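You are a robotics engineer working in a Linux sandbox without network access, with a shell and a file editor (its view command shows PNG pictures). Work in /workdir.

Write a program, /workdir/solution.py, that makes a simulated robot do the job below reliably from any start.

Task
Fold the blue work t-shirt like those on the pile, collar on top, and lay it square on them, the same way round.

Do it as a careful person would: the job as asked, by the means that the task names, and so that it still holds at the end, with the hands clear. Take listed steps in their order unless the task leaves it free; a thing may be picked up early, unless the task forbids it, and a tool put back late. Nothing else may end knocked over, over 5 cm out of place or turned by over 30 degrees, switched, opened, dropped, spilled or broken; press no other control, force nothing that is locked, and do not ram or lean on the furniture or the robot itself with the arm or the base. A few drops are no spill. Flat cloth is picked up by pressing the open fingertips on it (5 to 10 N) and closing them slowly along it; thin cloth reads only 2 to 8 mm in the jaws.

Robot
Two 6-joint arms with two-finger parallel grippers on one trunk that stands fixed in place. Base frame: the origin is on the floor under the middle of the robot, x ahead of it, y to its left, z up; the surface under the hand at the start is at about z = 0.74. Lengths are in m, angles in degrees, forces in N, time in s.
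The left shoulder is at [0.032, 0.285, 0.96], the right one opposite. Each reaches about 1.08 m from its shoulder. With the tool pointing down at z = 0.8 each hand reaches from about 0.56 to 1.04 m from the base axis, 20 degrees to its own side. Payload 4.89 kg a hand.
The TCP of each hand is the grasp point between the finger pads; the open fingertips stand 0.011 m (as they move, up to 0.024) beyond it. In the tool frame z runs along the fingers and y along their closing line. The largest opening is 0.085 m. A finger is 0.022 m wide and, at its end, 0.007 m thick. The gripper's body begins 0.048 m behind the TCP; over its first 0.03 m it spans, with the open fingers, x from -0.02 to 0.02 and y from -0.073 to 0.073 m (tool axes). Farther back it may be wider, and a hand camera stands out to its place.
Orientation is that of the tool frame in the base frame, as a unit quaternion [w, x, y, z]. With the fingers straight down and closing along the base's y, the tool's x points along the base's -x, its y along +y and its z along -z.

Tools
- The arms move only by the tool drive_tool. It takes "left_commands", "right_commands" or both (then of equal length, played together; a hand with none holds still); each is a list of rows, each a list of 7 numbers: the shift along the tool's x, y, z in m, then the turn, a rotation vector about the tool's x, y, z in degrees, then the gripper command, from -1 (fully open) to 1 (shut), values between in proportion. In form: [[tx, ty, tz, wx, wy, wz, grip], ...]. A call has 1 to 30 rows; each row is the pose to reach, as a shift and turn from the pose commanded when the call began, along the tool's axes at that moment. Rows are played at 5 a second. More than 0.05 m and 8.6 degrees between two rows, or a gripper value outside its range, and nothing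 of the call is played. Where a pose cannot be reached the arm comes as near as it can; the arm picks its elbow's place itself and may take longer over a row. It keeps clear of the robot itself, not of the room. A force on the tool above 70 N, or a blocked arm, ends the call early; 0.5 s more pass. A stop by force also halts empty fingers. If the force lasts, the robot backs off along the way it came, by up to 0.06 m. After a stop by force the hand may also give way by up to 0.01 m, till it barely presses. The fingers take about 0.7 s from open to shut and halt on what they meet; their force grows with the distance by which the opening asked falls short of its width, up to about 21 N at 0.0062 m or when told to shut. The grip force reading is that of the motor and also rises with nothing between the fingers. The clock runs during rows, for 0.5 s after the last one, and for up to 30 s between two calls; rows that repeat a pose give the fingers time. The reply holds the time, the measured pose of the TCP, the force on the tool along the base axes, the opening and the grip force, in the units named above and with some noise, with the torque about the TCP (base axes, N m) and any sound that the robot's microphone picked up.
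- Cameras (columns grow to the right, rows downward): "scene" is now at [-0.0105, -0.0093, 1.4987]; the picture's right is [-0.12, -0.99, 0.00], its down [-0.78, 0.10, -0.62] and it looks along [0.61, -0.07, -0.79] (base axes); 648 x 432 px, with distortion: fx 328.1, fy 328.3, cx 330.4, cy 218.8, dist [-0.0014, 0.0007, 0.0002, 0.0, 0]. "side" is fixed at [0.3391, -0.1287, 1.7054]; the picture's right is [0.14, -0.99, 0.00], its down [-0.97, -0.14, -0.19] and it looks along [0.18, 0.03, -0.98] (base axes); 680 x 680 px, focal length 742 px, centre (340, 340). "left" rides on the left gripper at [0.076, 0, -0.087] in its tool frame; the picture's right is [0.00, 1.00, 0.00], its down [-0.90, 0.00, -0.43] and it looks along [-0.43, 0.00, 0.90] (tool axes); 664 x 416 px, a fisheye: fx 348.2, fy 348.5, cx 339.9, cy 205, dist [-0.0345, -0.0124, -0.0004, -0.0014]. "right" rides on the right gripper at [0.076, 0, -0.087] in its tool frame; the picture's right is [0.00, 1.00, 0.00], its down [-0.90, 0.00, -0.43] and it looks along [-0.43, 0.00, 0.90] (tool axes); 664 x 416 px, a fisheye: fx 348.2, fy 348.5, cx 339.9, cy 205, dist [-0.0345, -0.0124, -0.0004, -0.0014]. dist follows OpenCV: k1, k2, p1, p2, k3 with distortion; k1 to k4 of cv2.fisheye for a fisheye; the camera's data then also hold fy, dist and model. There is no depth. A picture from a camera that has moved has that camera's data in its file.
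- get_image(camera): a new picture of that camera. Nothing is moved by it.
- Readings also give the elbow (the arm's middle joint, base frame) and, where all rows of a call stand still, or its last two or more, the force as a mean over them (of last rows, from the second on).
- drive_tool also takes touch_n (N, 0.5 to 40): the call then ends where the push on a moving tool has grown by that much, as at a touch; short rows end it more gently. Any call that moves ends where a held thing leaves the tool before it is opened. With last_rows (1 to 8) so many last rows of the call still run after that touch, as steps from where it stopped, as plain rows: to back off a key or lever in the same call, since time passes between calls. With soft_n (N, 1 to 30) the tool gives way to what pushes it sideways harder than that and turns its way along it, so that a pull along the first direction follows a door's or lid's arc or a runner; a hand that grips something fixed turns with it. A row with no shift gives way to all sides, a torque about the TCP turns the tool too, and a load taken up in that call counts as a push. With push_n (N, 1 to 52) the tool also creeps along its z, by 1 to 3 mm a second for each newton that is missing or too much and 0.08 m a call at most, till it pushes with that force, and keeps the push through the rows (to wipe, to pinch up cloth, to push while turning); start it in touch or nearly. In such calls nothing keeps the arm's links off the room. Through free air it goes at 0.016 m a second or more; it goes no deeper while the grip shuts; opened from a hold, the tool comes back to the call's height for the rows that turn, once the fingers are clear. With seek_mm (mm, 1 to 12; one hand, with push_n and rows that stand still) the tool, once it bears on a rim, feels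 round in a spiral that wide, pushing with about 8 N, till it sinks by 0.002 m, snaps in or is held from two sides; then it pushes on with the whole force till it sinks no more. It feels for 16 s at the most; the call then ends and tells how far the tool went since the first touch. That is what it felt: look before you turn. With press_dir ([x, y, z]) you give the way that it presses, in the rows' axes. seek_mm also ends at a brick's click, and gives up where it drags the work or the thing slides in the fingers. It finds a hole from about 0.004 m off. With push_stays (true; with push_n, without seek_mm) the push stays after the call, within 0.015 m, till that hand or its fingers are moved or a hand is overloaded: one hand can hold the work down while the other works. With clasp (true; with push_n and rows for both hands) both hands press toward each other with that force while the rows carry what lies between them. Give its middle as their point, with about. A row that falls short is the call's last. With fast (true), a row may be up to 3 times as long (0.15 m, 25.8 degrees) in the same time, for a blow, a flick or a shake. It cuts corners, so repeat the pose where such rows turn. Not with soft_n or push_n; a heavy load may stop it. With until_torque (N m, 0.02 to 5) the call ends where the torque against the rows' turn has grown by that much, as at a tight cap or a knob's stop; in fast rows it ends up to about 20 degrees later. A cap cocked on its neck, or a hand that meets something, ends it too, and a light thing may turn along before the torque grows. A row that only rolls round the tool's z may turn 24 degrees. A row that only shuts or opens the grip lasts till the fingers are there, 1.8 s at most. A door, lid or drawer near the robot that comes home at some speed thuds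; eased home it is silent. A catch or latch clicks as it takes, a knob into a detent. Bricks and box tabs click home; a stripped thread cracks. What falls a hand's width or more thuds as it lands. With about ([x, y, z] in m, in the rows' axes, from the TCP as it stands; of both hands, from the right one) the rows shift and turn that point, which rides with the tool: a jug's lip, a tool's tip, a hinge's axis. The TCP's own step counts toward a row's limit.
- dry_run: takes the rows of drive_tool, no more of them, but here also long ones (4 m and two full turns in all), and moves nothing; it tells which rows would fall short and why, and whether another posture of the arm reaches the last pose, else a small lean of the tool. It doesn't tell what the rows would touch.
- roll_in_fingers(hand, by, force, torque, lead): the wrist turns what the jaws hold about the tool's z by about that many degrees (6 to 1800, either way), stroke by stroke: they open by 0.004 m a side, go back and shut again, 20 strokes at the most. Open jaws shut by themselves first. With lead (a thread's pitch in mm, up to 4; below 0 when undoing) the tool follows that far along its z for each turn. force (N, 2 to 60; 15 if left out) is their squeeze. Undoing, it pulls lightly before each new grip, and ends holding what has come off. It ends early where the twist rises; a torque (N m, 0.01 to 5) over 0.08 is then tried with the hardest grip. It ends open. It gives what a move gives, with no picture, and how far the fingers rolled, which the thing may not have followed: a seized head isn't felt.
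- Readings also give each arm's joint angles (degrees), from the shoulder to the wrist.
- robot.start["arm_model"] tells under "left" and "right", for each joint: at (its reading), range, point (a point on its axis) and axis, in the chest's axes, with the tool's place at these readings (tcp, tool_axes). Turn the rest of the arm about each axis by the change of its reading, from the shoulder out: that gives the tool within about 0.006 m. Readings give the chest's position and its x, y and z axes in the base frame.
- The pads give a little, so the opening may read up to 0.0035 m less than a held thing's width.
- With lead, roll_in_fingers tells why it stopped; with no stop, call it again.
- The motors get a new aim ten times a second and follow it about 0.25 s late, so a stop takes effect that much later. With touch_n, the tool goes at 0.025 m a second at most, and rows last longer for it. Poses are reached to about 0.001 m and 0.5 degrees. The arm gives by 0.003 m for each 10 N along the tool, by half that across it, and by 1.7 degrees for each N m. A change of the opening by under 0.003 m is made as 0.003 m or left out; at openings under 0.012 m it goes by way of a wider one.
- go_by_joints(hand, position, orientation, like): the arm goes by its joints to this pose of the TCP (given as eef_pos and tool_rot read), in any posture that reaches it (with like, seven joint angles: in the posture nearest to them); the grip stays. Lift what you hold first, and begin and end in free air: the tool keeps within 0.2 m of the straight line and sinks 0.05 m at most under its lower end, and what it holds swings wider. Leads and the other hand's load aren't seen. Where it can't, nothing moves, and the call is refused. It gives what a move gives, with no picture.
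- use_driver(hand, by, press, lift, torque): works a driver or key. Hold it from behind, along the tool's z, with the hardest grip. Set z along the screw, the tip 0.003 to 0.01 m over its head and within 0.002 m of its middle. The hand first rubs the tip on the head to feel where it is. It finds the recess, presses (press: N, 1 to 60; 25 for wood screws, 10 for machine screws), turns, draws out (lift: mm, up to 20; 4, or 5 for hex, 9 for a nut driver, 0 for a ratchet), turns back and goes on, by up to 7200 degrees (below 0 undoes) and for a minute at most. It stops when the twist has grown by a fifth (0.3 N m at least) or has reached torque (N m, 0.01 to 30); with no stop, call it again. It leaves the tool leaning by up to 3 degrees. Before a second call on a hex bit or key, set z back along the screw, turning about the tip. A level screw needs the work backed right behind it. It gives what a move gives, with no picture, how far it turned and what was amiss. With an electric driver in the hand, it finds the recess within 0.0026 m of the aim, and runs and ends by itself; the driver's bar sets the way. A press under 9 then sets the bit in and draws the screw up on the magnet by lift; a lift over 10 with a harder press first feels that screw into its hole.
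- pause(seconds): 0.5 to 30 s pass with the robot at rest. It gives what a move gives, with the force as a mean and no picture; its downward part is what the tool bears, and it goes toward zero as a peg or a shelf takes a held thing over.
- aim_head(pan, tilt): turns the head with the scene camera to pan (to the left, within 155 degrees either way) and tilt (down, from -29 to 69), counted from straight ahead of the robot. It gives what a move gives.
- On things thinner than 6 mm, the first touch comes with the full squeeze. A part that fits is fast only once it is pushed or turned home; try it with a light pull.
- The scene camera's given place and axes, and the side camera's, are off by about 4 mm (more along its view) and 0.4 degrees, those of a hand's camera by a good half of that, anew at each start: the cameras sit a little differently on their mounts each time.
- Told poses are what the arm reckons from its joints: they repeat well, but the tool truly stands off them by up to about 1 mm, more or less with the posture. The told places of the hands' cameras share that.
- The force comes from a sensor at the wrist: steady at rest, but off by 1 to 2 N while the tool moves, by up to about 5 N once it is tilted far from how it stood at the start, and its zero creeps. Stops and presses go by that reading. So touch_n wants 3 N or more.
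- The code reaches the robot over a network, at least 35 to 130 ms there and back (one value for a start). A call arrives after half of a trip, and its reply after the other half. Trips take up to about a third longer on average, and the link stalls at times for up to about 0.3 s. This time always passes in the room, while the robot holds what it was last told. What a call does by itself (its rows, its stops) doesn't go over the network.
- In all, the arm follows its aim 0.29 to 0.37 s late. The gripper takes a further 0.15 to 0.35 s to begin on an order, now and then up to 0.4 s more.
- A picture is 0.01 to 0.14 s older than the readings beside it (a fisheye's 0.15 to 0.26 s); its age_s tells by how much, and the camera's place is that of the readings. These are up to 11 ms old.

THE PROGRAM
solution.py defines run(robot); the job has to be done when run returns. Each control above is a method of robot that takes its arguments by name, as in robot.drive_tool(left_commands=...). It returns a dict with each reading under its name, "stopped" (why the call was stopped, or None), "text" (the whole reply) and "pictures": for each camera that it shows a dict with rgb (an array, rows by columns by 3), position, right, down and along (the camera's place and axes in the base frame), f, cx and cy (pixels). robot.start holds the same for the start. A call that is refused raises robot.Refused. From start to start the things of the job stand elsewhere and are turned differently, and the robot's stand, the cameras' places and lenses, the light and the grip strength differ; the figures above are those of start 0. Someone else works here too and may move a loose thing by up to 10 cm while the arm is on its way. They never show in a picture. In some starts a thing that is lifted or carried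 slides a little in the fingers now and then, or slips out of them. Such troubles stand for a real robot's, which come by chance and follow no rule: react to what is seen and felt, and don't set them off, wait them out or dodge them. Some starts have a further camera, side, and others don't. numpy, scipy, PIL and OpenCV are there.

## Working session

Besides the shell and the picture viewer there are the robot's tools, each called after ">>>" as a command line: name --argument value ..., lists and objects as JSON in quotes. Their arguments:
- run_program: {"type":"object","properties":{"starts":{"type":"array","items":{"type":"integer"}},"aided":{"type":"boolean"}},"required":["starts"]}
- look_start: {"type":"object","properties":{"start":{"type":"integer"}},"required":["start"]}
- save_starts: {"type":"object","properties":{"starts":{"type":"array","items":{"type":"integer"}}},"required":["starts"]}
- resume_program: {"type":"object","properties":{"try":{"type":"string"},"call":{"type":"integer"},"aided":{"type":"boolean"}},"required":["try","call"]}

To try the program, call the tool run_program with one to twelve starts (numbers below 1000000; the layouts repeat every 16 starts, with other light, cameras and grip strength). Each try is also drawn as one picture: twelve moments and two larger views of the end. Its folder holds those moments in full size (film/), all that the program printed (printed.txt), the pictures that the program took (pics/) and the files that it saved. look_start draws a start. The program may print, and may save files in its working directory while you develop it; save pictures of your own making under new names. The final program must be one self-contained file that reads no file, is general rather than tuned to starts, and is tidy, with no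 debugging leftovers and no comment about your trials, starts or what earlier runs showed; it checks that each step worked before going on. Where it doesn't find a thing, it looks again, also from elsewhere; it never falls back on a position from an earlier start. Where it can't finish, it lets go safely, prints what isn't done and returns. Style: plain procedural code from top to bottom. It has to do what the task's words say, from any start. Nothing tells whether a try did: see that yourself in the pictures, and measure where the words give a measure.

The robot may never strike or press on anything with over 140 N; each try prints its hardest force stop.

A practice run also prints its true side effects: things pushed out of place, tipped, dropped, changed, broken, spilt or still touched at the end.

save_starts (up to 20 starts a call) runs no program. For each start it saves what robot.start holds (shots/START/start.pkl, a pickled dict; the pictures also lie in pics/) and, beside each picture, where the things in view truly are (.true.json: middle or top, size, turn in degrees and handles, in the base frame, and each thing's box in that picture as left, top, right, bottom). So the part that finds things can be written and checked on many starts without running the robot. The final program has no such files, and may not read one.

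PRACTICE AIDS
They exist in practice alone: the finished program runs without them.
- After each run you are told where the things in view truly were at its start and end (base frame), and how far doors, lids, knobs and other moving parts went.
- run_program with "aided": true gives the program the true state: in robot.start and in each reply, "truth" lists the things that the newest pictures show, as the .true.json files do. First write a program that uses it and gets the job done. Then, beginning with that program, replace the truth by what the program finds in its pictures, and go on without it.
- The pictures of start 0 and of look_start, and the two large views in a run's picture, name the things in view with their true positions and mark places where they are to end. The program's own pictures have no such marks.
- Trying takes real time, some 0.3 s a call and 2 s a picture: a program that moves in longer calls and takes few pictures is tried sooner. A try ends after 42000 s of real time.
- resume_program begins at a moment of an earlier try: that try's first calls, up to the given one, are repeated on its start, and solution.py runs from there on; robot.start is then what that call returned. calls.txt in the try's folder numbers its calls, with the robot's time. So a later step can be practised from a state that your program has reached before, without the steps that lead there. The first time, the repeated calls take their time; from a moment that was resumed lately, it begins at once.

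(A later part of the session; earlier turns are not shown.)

```bash
cd /workdir && ls && wc -l dev/*.py sim/*.py && cat build.py && cat dev/core.py
```

```text
allmock.sh
build.py
cal.py
cam.py
dev
geo.py
geo2.py
geo3.py
geo4.py
geo5.py
holds.py
laid.py
laid2.py
mock.py
mont.py
old
pics
real.py
runs
shots
sim
solution.py
start0
t1.py
t10.py
t11.py
t12.py
t13.py
t14.py
t2.py
t3.py
t4.py
t5.py
t6.py
t7.py
t8.py
t9.py
v
   389 dev/core.py
     9 dev/e1.py
    17 dev/e2.py
    19 dev/e3.py
    32 dev/e4.py
    33 dev/e5.py
    68 dev/e6.py
   204 dev/e7.py
    45 dev/e8.py
    37 dev/e9.py
   289 dev/fold.py
   141 dev/grip.py
   357 dev/lib.py
   106 dev/shape.py
   247 dev/spread.py
    80 dev/survey.py
   165 sim/bot.py
    16 sim/c1.py
    21 sim/c2.py
   339 sim/cloth.py
    17 sim/e1.py
    23 sim/e2.py
    14 sim/e3.py
    51 sim/e4.py
    34 sim/e5.py
    22 sim/e6.py
    27 sim/ex.py
   163 sim/jit.py
    10 sim/r1.py
    14 sim/r2.py
    17 sim/r3.py
    18 sim/r4.py
    43 sim/rig.py
  3067 total
import sys,ast,builtins,symtable
src=''.join(open('dev/'+f+'.py').read() for f in sys.argv[1:])
open('solution.py','w').write(src)
top=symtable.symtable(src,'solution.py','exec')
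known={s.get_name() for s in top.get_symbols() if s.is_assigned() or s.is_imported() or s.is_namespace()}|set(dir(builtins))
used=set()
def walk(t):
    for s in t.get_symbols():
        if s.is_global() and s.is_referenced():
            used.add(s.get_name())
            if s.get_name() not in known: print('UNDEFINED',s.get_name(),'in',t.get_name())
    for c in t.get_children(): walk(c)
walk(top)
print('unused:',sorted(n for n in known-set(dir(builtins))-used-{'run'}))
import time, pickle  #dbg
from itertools import product

import numpy as np
import cv2
from scipy import ndimage
from scipy.spatial.transform import Rotation

HANDS = ("left", "right")
OTHER = {"left": "right", "right": "left"}
OUT = {"left": 1.0, "right": -1.0}
UP = np.array([0.0, 0.0, 1.0])
TABLE = 0.74
UPPER, FORE, OFFSET, WRIST, TOOL = 0.425, 0.392, 0.127, 0.1, 0.242
FOOT = {"left": np.array([0.06, 0.42, 0.96]), "right": np.array([0.06, -0.42, 0.96])}
CELL = 0.003
GRID = np.stack(np.meshgrid(np.arange(0.1, 1.6, CELL), np.arange(-1.4, 1.3, CELL), indexing="ij"), -1)
S = {}


class Trouble(Exception):
    pass


def note(*a):  #dbg
    with open("log.txt", "a") as f:  #dbg
        print(*[np.round(x, 3).tolist() if isinstance(x, (np.ndarray, float)) else x for x in a], file=f)  #dbg


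def save(name, im):  #dbg
    S["n"] = S.get("n", 0) + 1  #dbg
    cv2.imwrite(f"d{S['n']:03d}_{name}.png", im)  #dbg


# ---------------------------------------------------------------- geometry

def unit(v):
    v = np.asarray(v, float)
    return v / (np.linalg.norm(v) + 1e-12)


def heading(deg):
    return np.array([np.cos(np.radians(deg)), np.sin(np.radians(deg))])


def bearing(v):
    return float(np.degrees(np.arctan2(v[1], v[0])))


def wrap(deg, period=360.0):
    return (deg + period / 2) % period - period / 2


def leftward(v):
    return np.array([-v[1], v[0]])


def at(xy, z):
    return np.array([xy[0], xy[1], z])


def turned(axis, deg):
    return Rotation.from_rotvec(unit(axis) * np.radians(deg)).as_matrix()


def down(yaw=0.0, tilt=0.0):
    """Tool pointing down, jaws closing across the heading yaw, fingers tilted toward that heading."""
    return turned(UP, yaw) @ turned([0, -1, 0], tilt) @ np.diag([-1.0, 1.0, -1.0])


def posture(hand, p, R):
    """Joint places of an arm for a tool pose; span is the distance from shoulder to wrist."""
    wrist = np.asarray(p) - TOOL * R[:, 2]
    d = wrist - FOOT[hand]
    pan = np.arctan2(d[1], d[0]) + OUT[hand] * np.arcsin(OFFSET / max(np.hypot(d[0], d[1]), OFFSET))
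    ahead = np.array([np.cos(pan), np.sin(pan), 0.0])
    across = np.cross(UP, ahead)
    link = unit(np.cross(R[:, 2], across))
    cuff = wrist - WRIST * link
    r, h = (cuff - FOOT[hand]) @ ahead, cuff[2] - FOOT[hand][2]
    span = np.hypot(r, h)
    rise = np.arctan2(h, r) + np.arccos(np.clip((UPPER ** 2 + span ** 2 - FORE ** 2) / (2 * UPPER * span), -1, 1))
    roll = np.degrees(np.arctan2(-R[:, 0] @ np.cross(link, R[:, 2]), -R[:, 0] @ link))
    return {"span": span, "roll": roll, "wrist": wrist, "cuff": cuff, "inward": -OUT[hand] * across,
            "elbow": FOOT[hand] + UPPER * (np.cos(rise) * ahead + np.sin(rise) * UP)}


def reaches(hand, p, R, floor=TABLE, most=0.803):
    a = posture(hand, p, R)
    if not (0.175 <= a["span"] <= most and abs(a["roll"]) < 168):
        return False
    bench = S["bench"]
    for end, radius in [(end, r) for *ends, r in limbs(hand, p, R, 0.045)[4:10] for end in ends]:
        if (end[2] - radius < floor + 0.006 or end[0] + radius > bench.get("back", 9) - 0.02
                or end[1] - radius < bench.get("right", -9) or np.hypot(end[0], end[1]) - radius < 0.08):
            return False
    return True


def leaned(hand, p, R, limit=90, floor=TABLE, wish=0):
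    """R leaned away from the arm's foot just as far as it takes to reach p; None where p is out of reach."""
    axis = np.cross(at(np.asarray(p) - FOOT[hand], 0), UP)
    for angle in sorted(range(-30, limit + 1, 2), key=lambda a: abs(a - wish)):
        if reaches(hand, p, turned(axis, angle) @ R, floor):
            return turned(axis, angle) @ R
    return None


def fingertip(width):
    """How far the fingertips stand beyond the TCP at this opening."""
    return np.sqrt(0.0572 ** 2 - (width / 2 - 0.0049) ** 2) - 0.0326


def limbs(hand, p, R, width):
    """The arm as capsules (end, end, radius), the four of the fingers first."""
    a = posture(hand, p, R)
    side, foot, elbow, cuff = a["inward"], FOOT[hand], a["elbow"], a["cuff"]
    half, z = width / 2, R[:, 2]
    parts = []
    for y in (R[:, 1], -R[:, 1]):
        parts += [(p + y * (half + 0.004) + z * (fingertip(width) - 0.006), p + y * (half + 0.008) - z * 0.02, 0.015),
                  (p + y * (half + 0.015) - z * 0.03, p + y * (half / 2 + 0.03) - z * 0.08, 0.024)]
    return parts + [(p - z * 0.07, p - z * 0.1, 0.035), (p - z * 0.095, p - z * 0.095 + R[:, 0] * 0.08, 0.026),
                    (a["wrist"] - z * 0.02, p - z * 0.09, 0.052), (cuff, a["wrist"], 0.06),
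                    (cuff - side * OFFSET, cuff + side * 0.02, 0.058), (elbow, cuff - side * OFFSET, 0.058),
                    (elbow + side * 0.16, elbow, 0.075), (foot + side * 0.138, elbow + side * 0.131, 0.066),
                    (foot, foot + side * 0.17, 0.075), (foot - UP * 0.15, foot, 0.08)]


def beads(parts):
    """Capsules as rows of spheres: x, y, z, radius."""
    return np.array([[*(a + (b - a) * s), r] for a, b, r in parts
                     for s in np.linspace(0, 1, int(np.linalg.norm(b - a) / (0.6 * r)) + 2)])


def gap(a, b):
    return float((np.linalg.norm(a[:, None, :3] - b[None, :, :3], axis=-1) - a[:, None, 3] - b[None, :, 3]).min())


def clearance(poses, width=0.045):  #dbg
    return gap(*(beads(limbs(h, *poses[h][:2], width)) for h in HANDS))  #dbg


def best_pair(options, width, rising=()):
    """Of each hand's options (cost, place, turn) the cheapest two that keep the arms apart, also with some hands raised, or None."""
    arms = {}
    for pair in sorted(product(*(range(len(options[h])) for h in HANDS)), key=lambda ks: sum(options[h][k][0] for h, k in zip(HANDS, ks))):
        for h, k in zip(HANDS, pair):
            if (h, k) not in arms:
                _, p, R = options[h][k]
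                arms[h, k] = [beads(limbs(h, p + UP * up * (h in rising), R, width)) for up in (0.0, 0.09)]
        if all(gap(*both) > 0.02 for both in zip(*(arms[key] for key in zip(HANDS, pair)))):
            return {h: options[h][k][1:] for h, k in zip(HANDS, pair)}
    return None


# ---------------------------------------------------------------- motion

def pose(hand):
    w, x, y, z = S["now"][hand + "_tool_rot"]
    return np.array(S["now"][hand + "_eef_pos"], float), Rotation.from_quat([x, y, z, w]).as_matrix()


def yaw_of(R):
    return bearing(R[:, 1]) - 90


def opening(hand):
    return S["now"][hand + "_grip_width"]


def holds(hand):
    return S["jaw"][hand] == 0 and opening(hand) > 0.0012


def take(reply):
    if "left_eef_pos" in reply:
        S["now"] = reply
    return reply


def play(paths, **options):
    """Play rows of (position, rotation, opening) for one or both hands; returns why it stopped, if it did."""
    count = len(next(iter(paths.values())))
    for first in range(0, count, 30):
        commands = {}
        for hand, path in paths.items():
            p0, R0 = pose(hand)
            commands[hand + "_commands"], last = [], np.zeros(3)
            for p, R, S["jaw"][hand] in path[first:first + 30]:
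                spin = Rotation.from_matrix(R0.T @ R).as_rotvec(degrees=True)
                last = spin - 360 * unit(spin) * (np.linalg.norm(spin - last) > 180)
                commands[hand + "_commands"].append([float(v) for v in (*R0.T @ (p - p0), *last, np.clip(1 - 2 * S["jaw"][hand] / 0.085, -1, 1))])
        t0 = time.time()  #dbg
        r = take(S["robot"].drive_tool(**commands, **options))
        extra = [l for l in r["text"].split("\n") if l and not l.startswith(("left_", "right_", "time_s", "chest", "head", "left joints", "right joints", "truth"))]  #dbg
        if extra: note("   >>", " / ".join(extra)[:300])  #dbg
        note(f"t={r['time_s']:.1f} n={min(30, count - first)} real={time.time() - t0:.0f}", *[f"| {h[0]} {np.round(r[h+'_eef_pos'],3)} F{r[h+'_wrist_force']} w={r[h+'_grip_width']}" for h in HANDS])  #dbg
        if r["stopped"]:
            return r["stopped"]
        if any(np.linalg.norm(pose(h)[0] - paths[h][first:first + 30][-1][0]) > 0.015 for h in paths):
            return "fell short"
    return None


def rows(ways, step):
    """Rows from the present poses through waypoints (position, rotation[, opening]), the hands in step."""
    last = {h: pose(h) for h in ways}
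    width = dict(S["jaw"])
    paths = {h: [] for h in ways}
    for k in range(len(next(iter(ways.values())))):
        legs, count = {}, 1
        for h, way in ways.items():
            (p0, R0), (p, R) = last[h], way[k][:2]
            width[h] = way[k][2] if len(way[k]) > 2 else width[h]
            spin = Rotation.from_matrix(R0.T @ R).as_rotvec()
            rolls = [posture(h, p0 + (p - p0) * s, R0 @ Rotation.from_rotvec(spin * s).as_matrix())["roll"] for s in (0, 0.5, 1)]
            if abs(rolls[1] - (rolls[0] + rolls[2]) / 2) > 130:
                spin -= 2 * np.pi * unit(spin)
            count = max(count, int(np.ceil(max(np.linalg.norm(p - p0) / step, np.degrees(np.linalg.norm(spin)) / max(7.8, 170 * step)))))
            legs[h], last[h] = (p0, R0, p, spin), (p, R)
        for h, (p0, R0, p, spin) in legs.items():
            paths[h] += [(p0 + (p - p0) * s, R0 @ Rotation.from_rotvec(spin * s).as_matrix(), width[h])
                         for s in np.arange(1, count + 1) / count]
    return paths


def move(ways, step=0.045, rest=0, **options):
    """Go through the waypoints in rows of this length and wait there for some rows; returns why it stopped, if it did."""
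    paths = {h: path + path[-1:] * rest for h, path in rows(ways, step).items()}
    why = play(paths, **options, **({"fast": True} if step > 0.046 else {}))
    if why in ("fell short",) or (why and "left the tool" in why):
        why = play(rows({h: way[-1:] for h, way in ways.items()}, min(step, 0.045)), **options)
    return why


def spot(hand, p, yaw=0.0, wish=0):
    """A pose at p with the tool as upright as the arm's reach allows, drawn in where p is too far."""
    p = np.asarray(p, float)
    for _ in range(60):
        R = leaned(hand, p, down(yaw), wish=wish)
        if R is not None:
            return p, R
        p = p + 0.01 * unit(FOOT[hand] + [0.45, 0, 0] - p)
    raise Trouble("a place is out of reach")


def carrying(tips, yaws, floor=TABLE):
    """Poses that bring both shut hands' fingertips to these points, leaned no more than reach and room ask for, or None."""
    options = {}
    for h in HANDS:
        inward = np.cross(tips[OTHER[h]] - tips[h], UP)
        turns = [leaned(h, tips[h] + 0.015 * UP, turned(inward, tilt) @ down(yaws[h]), 80 - tilt, floor) for tilt in (0, 15, 30, 45)]
        options[h] = [(R[2, 2], tips[h] - R[:, 2] * fingertip(0.0), R) for R in turns if R is not None]
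    return best_pair(options, 0.01)


def carry(stations, step=0.045, rest=0):
    """Take both hands through a list of poses; returns whether they got there and still hold the cloth."""
    if any(poses is None for poses in stations):
        raise Trouble("a place is out of reach")
    return not move({h: [poses[h] for poses in stations] for h in HANDS}, step, rest) and all(holds(h) for h in HANDS)


def set_jaws(hands, width):
    return play({h: [(*pose(h), width)] for h in hands})


# ---------------------------------------------------------------- pictures

def project(pic, points):
    d = (points - np.asarray(pic["position"])).astype(np.float32)
    x, y, z = (d @ np.asarray(pic[k], np.float32) for k in ("right", "down", "along"))
    k = pic.get("dist")
    if pic.get("model") == "fisheye":
        r = np.hypot(x, y) + 1e-9
        t = np.arctan2(r, z)
        s = t * np.polyval([k[3], k[2], k[1], k[0], 1], t * t) / r
        u, v, ok = x * s, y * s, t < 0.98
    else:
        u, v = x / np.maximum(z, 0.02), y / np.maximum(z, 0.02)
        r2 = u * u + v * v
        ok = (z > 0.02) & (r2 < 4)
        if k is not None:
            s = np.polyval([k[4], k[1], k[0], 1], r2)
            u, v = u * s + 2 * k[2] * u * v + k[3] * (r2 + 2 * u * u), v * s + k[2] * (r2 + 2 * v * v) + 2 * k[3] * u * v
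    u, v = u * pic["f"] + pic["cx"], v * pic.get("fy", pic["f"]) + pic["cy"]
    height, width = pic["rgb"].shape[:2]
    return u, v, ok & (u >= 1) & (v >= 1) & (u <= width - 2) & (v <= height - 2)


def rays(pic, u, v):
    x, y = (u - pic["cx"]) / pic["f"], (v - pic["cy"]) / pic.get("fy", pic["f"])
    z = np.ones_like(x)
    if pic.get("model") == "fisheye":
        k, t = pic["dist"], np.linspace(0, 1.4, 200)
        r = np.hypot(x, y) + 1e-9
        t = np.interp(r, t * np.polyval([k[3], k[2], k[1], k[0], 1], t * t), t)
        x, y, z = x / r * np.sin(t), y / r * np.sin(t), np.cos(t)
    d = np.stack([x, y, z], -1) @ np.array([pic["right"], pic["down"], pic["along"]])
    return d / np.linalg.norm(d, axis=-1, keepdims=True)


def behind_arms(pic, camera):
    """The pixels that show the robot's own arms."""
    height, width = pic["rgb"].shape[:2]
    d = rays(pic, *np.meshgrid(np.arange(1.5, width, 4), np.arange(1.5, height, 4))).astype(np.float32)
    hit = np.zeros(d.shape[:2], bool)
    for hand in HANDS:
        parts = limbs(hand, *pose(hand), opening(hand))
        for bead in beads(parts[:5] if hand == camera else parts):
            c = (bead[:3] - pic["position"]).astype(np.float32)
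            hit |= d @ c > np.sqrt(max(c @ c - bead[3] ** 2, 0))
    return cv2.resize(hit.astype(np.uint8), (width, height), interpolation=cv2.INTER_NEAREST) > 0


def picture(camera, reply=None):
    """A picture with its blue cloth, the yellow and white of the print on it, and the arms marked."""
    reply = reply or take(S["robot"].get_image(camera=camera))
    for t in reply.get("truth", []):  #dbg
        if t["name"].startswith("blue"): S["truth"] = t; note("   truth", camera, t.get("own_corners"), t.get("neck"), t.get("lies_open"), t.get("top_z"))  #dbg
    S["piletruth"] = [(t["centre"], t["yaw"] + 90) for t in reply.get("truth", []) if t["name"].startswith("folded")]  #dbg
    pic = dict(reply["pictures"][camera])
    tone = np.log(cv2.GaussianBlur(pic["rgb"].astype(np.float32), (0, 0), 0.9) + 4)
    blue, green = tone[..., 2] - tone[..., 1], tone[..., 1] - tone[..., 0]
    cloth = ((blue - 0.6 * green > 0.08) & (blue > 0.11)).astype(np.uint8)
    pic["arms"] = behind_arms(pic, camera).astype(np.uint8)
    pic["cloth"] = ndimage.binary_fill_holes(cv2.morphologyEx(cloth, cv2.MORPH_OPEN, np.ones((3, 3), np.uint8))).astype(np.uint8)
    if camera != "side": S["pk"] = S.get("pk", 0) + 1; pickle.dump({"now": {k: v for k, v in S["now"].items() if k not in ("pictures", "truth", "text")}, "camera": camera, "pile": S["pile"], "bench": S["bench"], "truth": S.get("truth"), "pos": pic["position"]}, open(f"p{S['pk']:03d}_{camera}.pkl", "wb")); note("   pic", S["pk"], camera)  #dbg
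    pic["tone"] = np.stack([tone[..., 1], green, blue], -1)
    return pic


def head_picture(point):
    d = np.asarray(point, float) - S["eye"]
    tilt = np.clip(np.degrees(np.arctan2(-d[2], np.hypot(d[0], d[1]))), -25, 68)
    if np.hypot(bearing(d) - S["gaze"][0], tilt - S["gaze"][1]) > 4:
        S["gaze"] = (bearing(d), float(tilt))
        take(S["robot"].aim_head(pan=S["gaze"][0], tilt=S["gaze"][1]))
    return picture("scene")


def level(xy, z):
    return np.concatenate([xy, np.full(xy.shape[:-1] + (1,), z)], -1)


def lookup(pic, points):
    """For a sheet of points in the room: where the picture shows cloth, where it shows anything, and the tones."""
    u, v, ok = project(pic, points)
    u, v = u.astype(np.float32), v.astype(np.float32)
    seen = ok & (cv2.remap(pic["arms"] * 255, u, v, cv2.INTER_LINEAR) == 0)
    cloth = seen & (cv2.remap(pic["cloth"] * 255, u, v, cv2.INTER_LINEAR) > 127)
    return cloth, seen, cv2.remap(pic["tone"], u, v, cv2.INTER_LINEAR)


def blobs(mask, least):
    """The filled patches of a mask with at least so many cells, largest first."""
    labels, count = ndimage.label(ndimage.binary_fill_holes(mask))
    sizes = np.bincount(labels.ravel(), minlength=count + 1)
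    return [labels == k for k in np.argsort(-sizes) if k and sizes[k] >= least]


def grown(mask, cells):
    return cv2.dilate(mask.astype(np.uint8), cv2.getStructuringElement(cv2.MORPH_ELLIPSE, (2 * cells + 1,) * 2)) > 0


def cell_of(xy):
    return tuple(np.clip(np.round((np.asarray(xy)[:2] - GRID[0, 0]) / CELL).astype(int), 0, np.array(GRID.shape[:2]) - 1))


def begin(robot):
    S.clear()
    S.update(robot=robot, now=robot.start, gaze=(999.0, 999.0), bench={}, pile=None)
    S["jaw"] = {h: opening(h) if opening(h) > 0.015 else 0.0 for h in HANDS}
    S["eye"] = np.array([-0.03, 0.0, 1.48])


def topview(name, pic, marks=(), lines=(), z=TABLE + 0.004, other=None):  #dbg
    im, best = np.zeros(GRID.shape[:2] + (3,), "u1"), np.full(GRID.shape[:2], 99.0)  #dbg
    for q in [pic] + [other] * (other is not None):  #dbg
        u, v, ok = project(q, level(GRID, z))  #dbg
        u[~ok] = -9  #dbg
        cost = np.linalg.norm(level(GRID, z) - q["position"], axis=-1) + 100 * ~ok + 5 * cv2.remap(q["arms"], u.astype("f4"), v.astype("f4"), cv2.INTER_NEAREST)  #dbg
        im[cost < best] = cv2.remap(q["rgb"][..., ::-1].copy(), u.astype("f4"), v.astype("f4"), cv2.INTER_LINEAR)[cost < best]  #dbg
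        best = np.minimum(best, cost)  #dbg
    for m in marks: cv2.circle(im, tuple(int(x) for x in cell_of(m)[::-1]), 3, (0, 0, 255), 1)  #dbg
    for l in lines: cv2.polylines(im, [np.array([cell_of(m)[::-1] for m in l], np.int32)], True, (0, 255, 255), 1)  #dbg
    save(name, im[:400, 130:830][::-1, ::-1])  #dbg
```

```bash
cd /workdir && cat dev/shape.py dev/survey.py
```

```text
# ---------------------------------------------------------------- the shirt's shape

# Half of the flat shirt's outline from the middle of the neck to the middle of the hem: across, down from the top.
PATTERN = np.array([(0, 0.018), (0.025, 0.016), (0.05, 0.01), (0.072, 0), (0.21, 0.064), (0.372, 0.155), (0.3, 0.277),
                    (0.24, 0.262), (0.238, 0.675), (0, 0.675)])
HALF_BODY, LENGTH = PATTERN[-2]
FOLDED_WIDTH, FOLDED_LENGTH, PILE_TOP = 0.286, 0.372, TABLE + 0.04


def along_line(corners, gap):
    """Evenly spaced points on a chain of straight lines."""
    run = np.concatenate([[0], np.cumsum(np.linalg.norm(np.diff(corners, axis=0), axis=1))])
    s = np.linspace(0, run[-1], int(run[-1] / gap) + 1)
    return np.stack([np.interp(s, run, corners[:, k]) for k in (0, 1)], -1)


def both_halves(points):  #dbg
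    return np.concatenate([points[::-1] * [-1, 1], points])  #dbg


def placed(points, fit):
    """Pattern points on the bench for a fit (x, y of the top's middle, bearing toward the hem)."""
    points, toward = np.asarray(points, float), heading(fit[2])
    return np.asarray(fit[:2]) + points[..., :1] * leftward(toward) + points[..., 1:] * toward


def outline(shirt):
    contour = max(cv2.findContours(shirt.astype(np.uint8), cv2.RETR_EXTERNAL, cv2.CHAIN_APPROX_NONE)[0], key=len)[:, 0]
    points = ndimage.gaussian_filter1d(GRID[contour[:, 1], contour[:, 0]], 1.0, axis=0, mode="wrap")
    return along_line(np.concatenate([points, points[:1]]), 0.004)[:-1]


def bends(edge, reach=5):
    """The angle by which the outline turns at each point, positive at outer corners."""
    before, after = edge - np.roll(edge, reach, 0), np.roll(edge, -reach, 0) - edge
    return np.degrees(np.arctan2(before[:, 0] * after[:, 1] - before[:, 1] * after[:, 0], (before * after).sum(1)))


def match_collar(shirt, seen, guess, across):
    """The fit, near a guess, at which this stretch of the top edge lies on the outline, and how far it is off."""
    edge = (shirt ^ grown(shirt, 1)) & ~grown(~seen, 1)
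    depth = (ndimage.distance_transform_edt(~edge) * np.where(shirt, 1, -1) - 0.5) * CELL
    line = along_line(np.concatenate([PATTERN[5:0:-1] * [-1, 1], PATTERN[:6]]), 0.008)
    line = line[(line[:, 0] > across[0]) & (line[:, 0] < across[1])]
    points, wanted = np.concatenate([line, line + [0, 0.012]]), np.repeat([0, 0.011], len(line))
    best = np.array(guess, float)
    for reach, step, turn in ((0.11, 0.005, 4.0), (0.006, 0.001, 0.5)):
        shifts = np.stack(np.meshgrid(*[np.arange(-reach, reach + 1e-6, step)] * 2), -1).reshape(-1, 2)
        found = []
        for angle in best[2] + turn * np.arange(-8, 9):
            cells = (placed(points, [*best[:2], angle]) + shifts[:, None] - GRID[0, 0]) / CELL
            miss = np.minimum(np.abs(ndimage.map_coordinates(depth, cells.transpose(2, 0, 1), order=1, cval=-1) - wanted), 0.01).mean(1)
            found.append((miss.min(), *(best[:2] + shifts[miss.argmin()]), angle))
        error, *best = min(found)
    return np.array(best), error


def top_edge(across):
    return float(np.interp(abs(across), *PATTERN[:6].T))


def print_on(cloth, seen, tone):
    """The cells of the light print within a patch of cloth."""
    inner = ~grown(~cloth, 3) & seen
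    return inner & (tone[..., 0] > np.median(tone[..., 0][cloth]) + 0.55)


def edge_scan(pic, starts, way, z=TABLE + 0.004, reach=0.2):
    """Where lines from these points along way leave the cloth; lines that the picture does not settle are dropped."""
    steps = np.arange(0, reach + 0.03, 0.001)
    cloth, seen, _ = lookup(pic, level(starts[:, None] + steps[:, None] * way, z))
    bare = ndimage.minimum_filter1d(seen, 11, axis=1, origin=-5) & ndimage.minimum_filter1d(~cloth, 31, axis=1, origin=-15)
    ends = bare.argmax(1)
    good = bare.any(1) & (ends > 3) & cloth[np.arange(len(starts)), ends - 2]
    return (starts + steps[ends, None] * way)[good]


def edge_line(points, way):
    """A straight line through most of these points, running along way: (point, direction)."""
    if len(points) < 4:
        raise Trouble("an edge of the cloth is not in sight")
    s, d = points @ way, points @ leftward(way)
    i, j = np.triu_indices(len(s), len(s) // 3)
    slope = np.median((d[j] - d[i]) / (s[j] - s[i]))
    return way * s.mean() + leftward(way) * np.median(d - slope * (s - s.mean())), unit(way + slope * leftward(way))


def side_line(pic, fit, side, start, end):
    """The shirt's outer edge on one side between two lengths down from its top."""
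    toward = heading(fit[2])
    return edge_line(edge_scan(pic, placed(between([0.08 * side, start], [0.08 * side, end]), fit), side * leftward(toward), reach=0.22), toward)


def hem_line(pic, fit, start, end):
    toward = heading(fit[2])
    return edge_line(edge_scan(pic, placed(between([start, LENGTH - 0.1], [end, LENGTH - 0.1], 20), fit), toward), leftward(toward))


def crossing(first, second):
    return first[0] + first[1] * np.linalg.solve(np.column_stack([first[1], -second[1]]), second[0] - first[0])[0]


def between(a, b, count=12):
    return np.linspace(a, b, count)


# ---------------------------------------------------------------- the bench and what is on it

def bench_edges(pic, seed):
    """Note the first straight colour edges in each direction from a point on the bench."""
    cloth, seen, tone = lookup(pic, level(GRID, TABLE))
    tone = cv2.GaussianBlur(tone * np.float32([1, 4, 2]), (0, 0), 1)
    tone[grown(cloth | ~seen, 7)] = np.nan
    i, j = cell_of(seed)
    for name, axis, way in (("front", 0, -1), ("back", 0, 1), ("right", 1, -1), ("left", 1, 1)):
        band = tone[:, max(j - 100, 0):j + 100] if axis == 0 else tone[max(i - 50, 0):i + 130].transpose(1, 0, 2)
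        jumps = np.linalg.norm(band[6:] - band[:-6], axis=-1)
        strong = np.nan_to_num(jumps) > 0.22
        valid = np.isfinite(jumps).sum(1)
        edge = (valid > 30) & (strong.sum(1) > 0.6 * valid)
        order = np.arange((i, j)[axis], len(jumps)) if way > 0 else np.arange((i, j)[axis] - 6, -1, -1)
        blind = np.cumsum(valid[order] <= 30) * CELL
        found = order[edge[order] & (blind < 0.03)]
        if len(found):
            value = GRID[0, 0, axis] + (found[0] + 3 + 2 * way) * CELL
            S["bench"][name] = (min if way > 0 else max)(value, S["bench"].get(name, value))


def box_of(points):
    """Middle, long axis, length and width of the smallest rectangle round some points."""
    middle, size, angle = cv2.minAreaRect(np.asarray(points, np.float32))
    return np.array(middle, float), heading(angle + (90 if size[0] < size[1] else 0)), max(size), min(size)


def pile_fit(patch, views):
    """The pile's middle and the bearing of its collar end, toward which the yellow of the print lies from the white."""
    middle, axis = box_of(GRID[patch])[:2]
    _, seen, tone = max(views, key=lambda v: print_on(patch, *v[1:]).sum() if (v[1] & patch).sum() > 0.7 * patch.sum() else 0)
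    light = print_on(patch, seen, tone)
    if light.sum() < 20:
        raise Trouble("the print on the pile is not in sight")
    blue = tone[..., 2][light]
    lead = -np.mean((blue - blue.mean()) * (GRID[light] @ axis))
    note("lead", lead, light.sum())  #dbg
    return np.array([*middle, bearing(axis * np.sign(lead))])


def park(hand):
    """A pose beside the work from which the arm hides little of the bench."""
    y = 0.62 if hand == "left" else -0.4
    return (*spot(hand, [0.42, y, 1.05]), 0.045)


def survey():
    """Find the bench's edges, the pile and the loose shirt; returns the place of the shirt."""
    pics = [picture(c, S["robot"].start) for c in ("scene", "left", "right") if c in S["robot"].start["pictures"]]
    scenes = pics[:1]
    ways = {"left": [park("left")], "right": [(*spot("right", [0.5, -0.3, 1.2]), 0.045)]}
    for attempt in range(6):
        move(ways)
        scenes += [head_picture([0.7, y, TABLE]) for y in (0.4, -0.35)]
        pics += scenes[-2:] + [picture("right")]
        views = [lookup(pic, level(GRID, TABLE + 0.02)) for pic in pics]
        seen = np.any([v[1] for v in views], 0)
        cloth = seen & np.all([v[0] | ~v[1] for v in views], 0)
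        found = blobs(cloth, 0.004 / CELL ** 2)
        whole = [b for b in found if (grown(b, 3) & ~seen).sum() < 60 and b.sum() * CELL ** 2 > 0.02]
        fill = [b.sum() * CELL ** 2 / np.prod(box_of(GRID[b])[2:]) for b in whole]
        note("survey", [(np.round(GRID[b].mean(0), 3).tolist(), round(b.sum() * CELL ** 2, 3)) for b in found], np.array(fill))  #dbg
        if len(whole) >= 2 and max(fill) > 0.85:
            S["pile"] = pile_fit(whole.pop(int(np.argmax(fill))), views)
            heap = GRID[whole[0]].mean(0)
            for pic in scenes:
                bench_edges(pic, heap)
            note("pile", S["pile"], "bench", {k: round(float(v), 3) for k, v in S["bench"].items()})  #dbg
            if {"front", "back", "left"} <= set(S["bench"]):
                return heap
        unseen = [grown(b, 3) & ~seen for b in found]
        unseen = [GRID[u].mean(0) for u in unseen if u.sum() >= 60]
        goal = unseen[0] if unseen else np.array([0.55, (-0.6, 0.0)[attempt % 2]])
        ways = {"right": [spot("right", at(goal + [0.05, 0], 1.15))], "left": [spot("left", [0.55, (0.3, 0.7)[attempt % 2], 1.1])]}
        if attempt == 2:
            pics = []
    raise Trouble("the shirt, the pile and the bench were not all found")
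```

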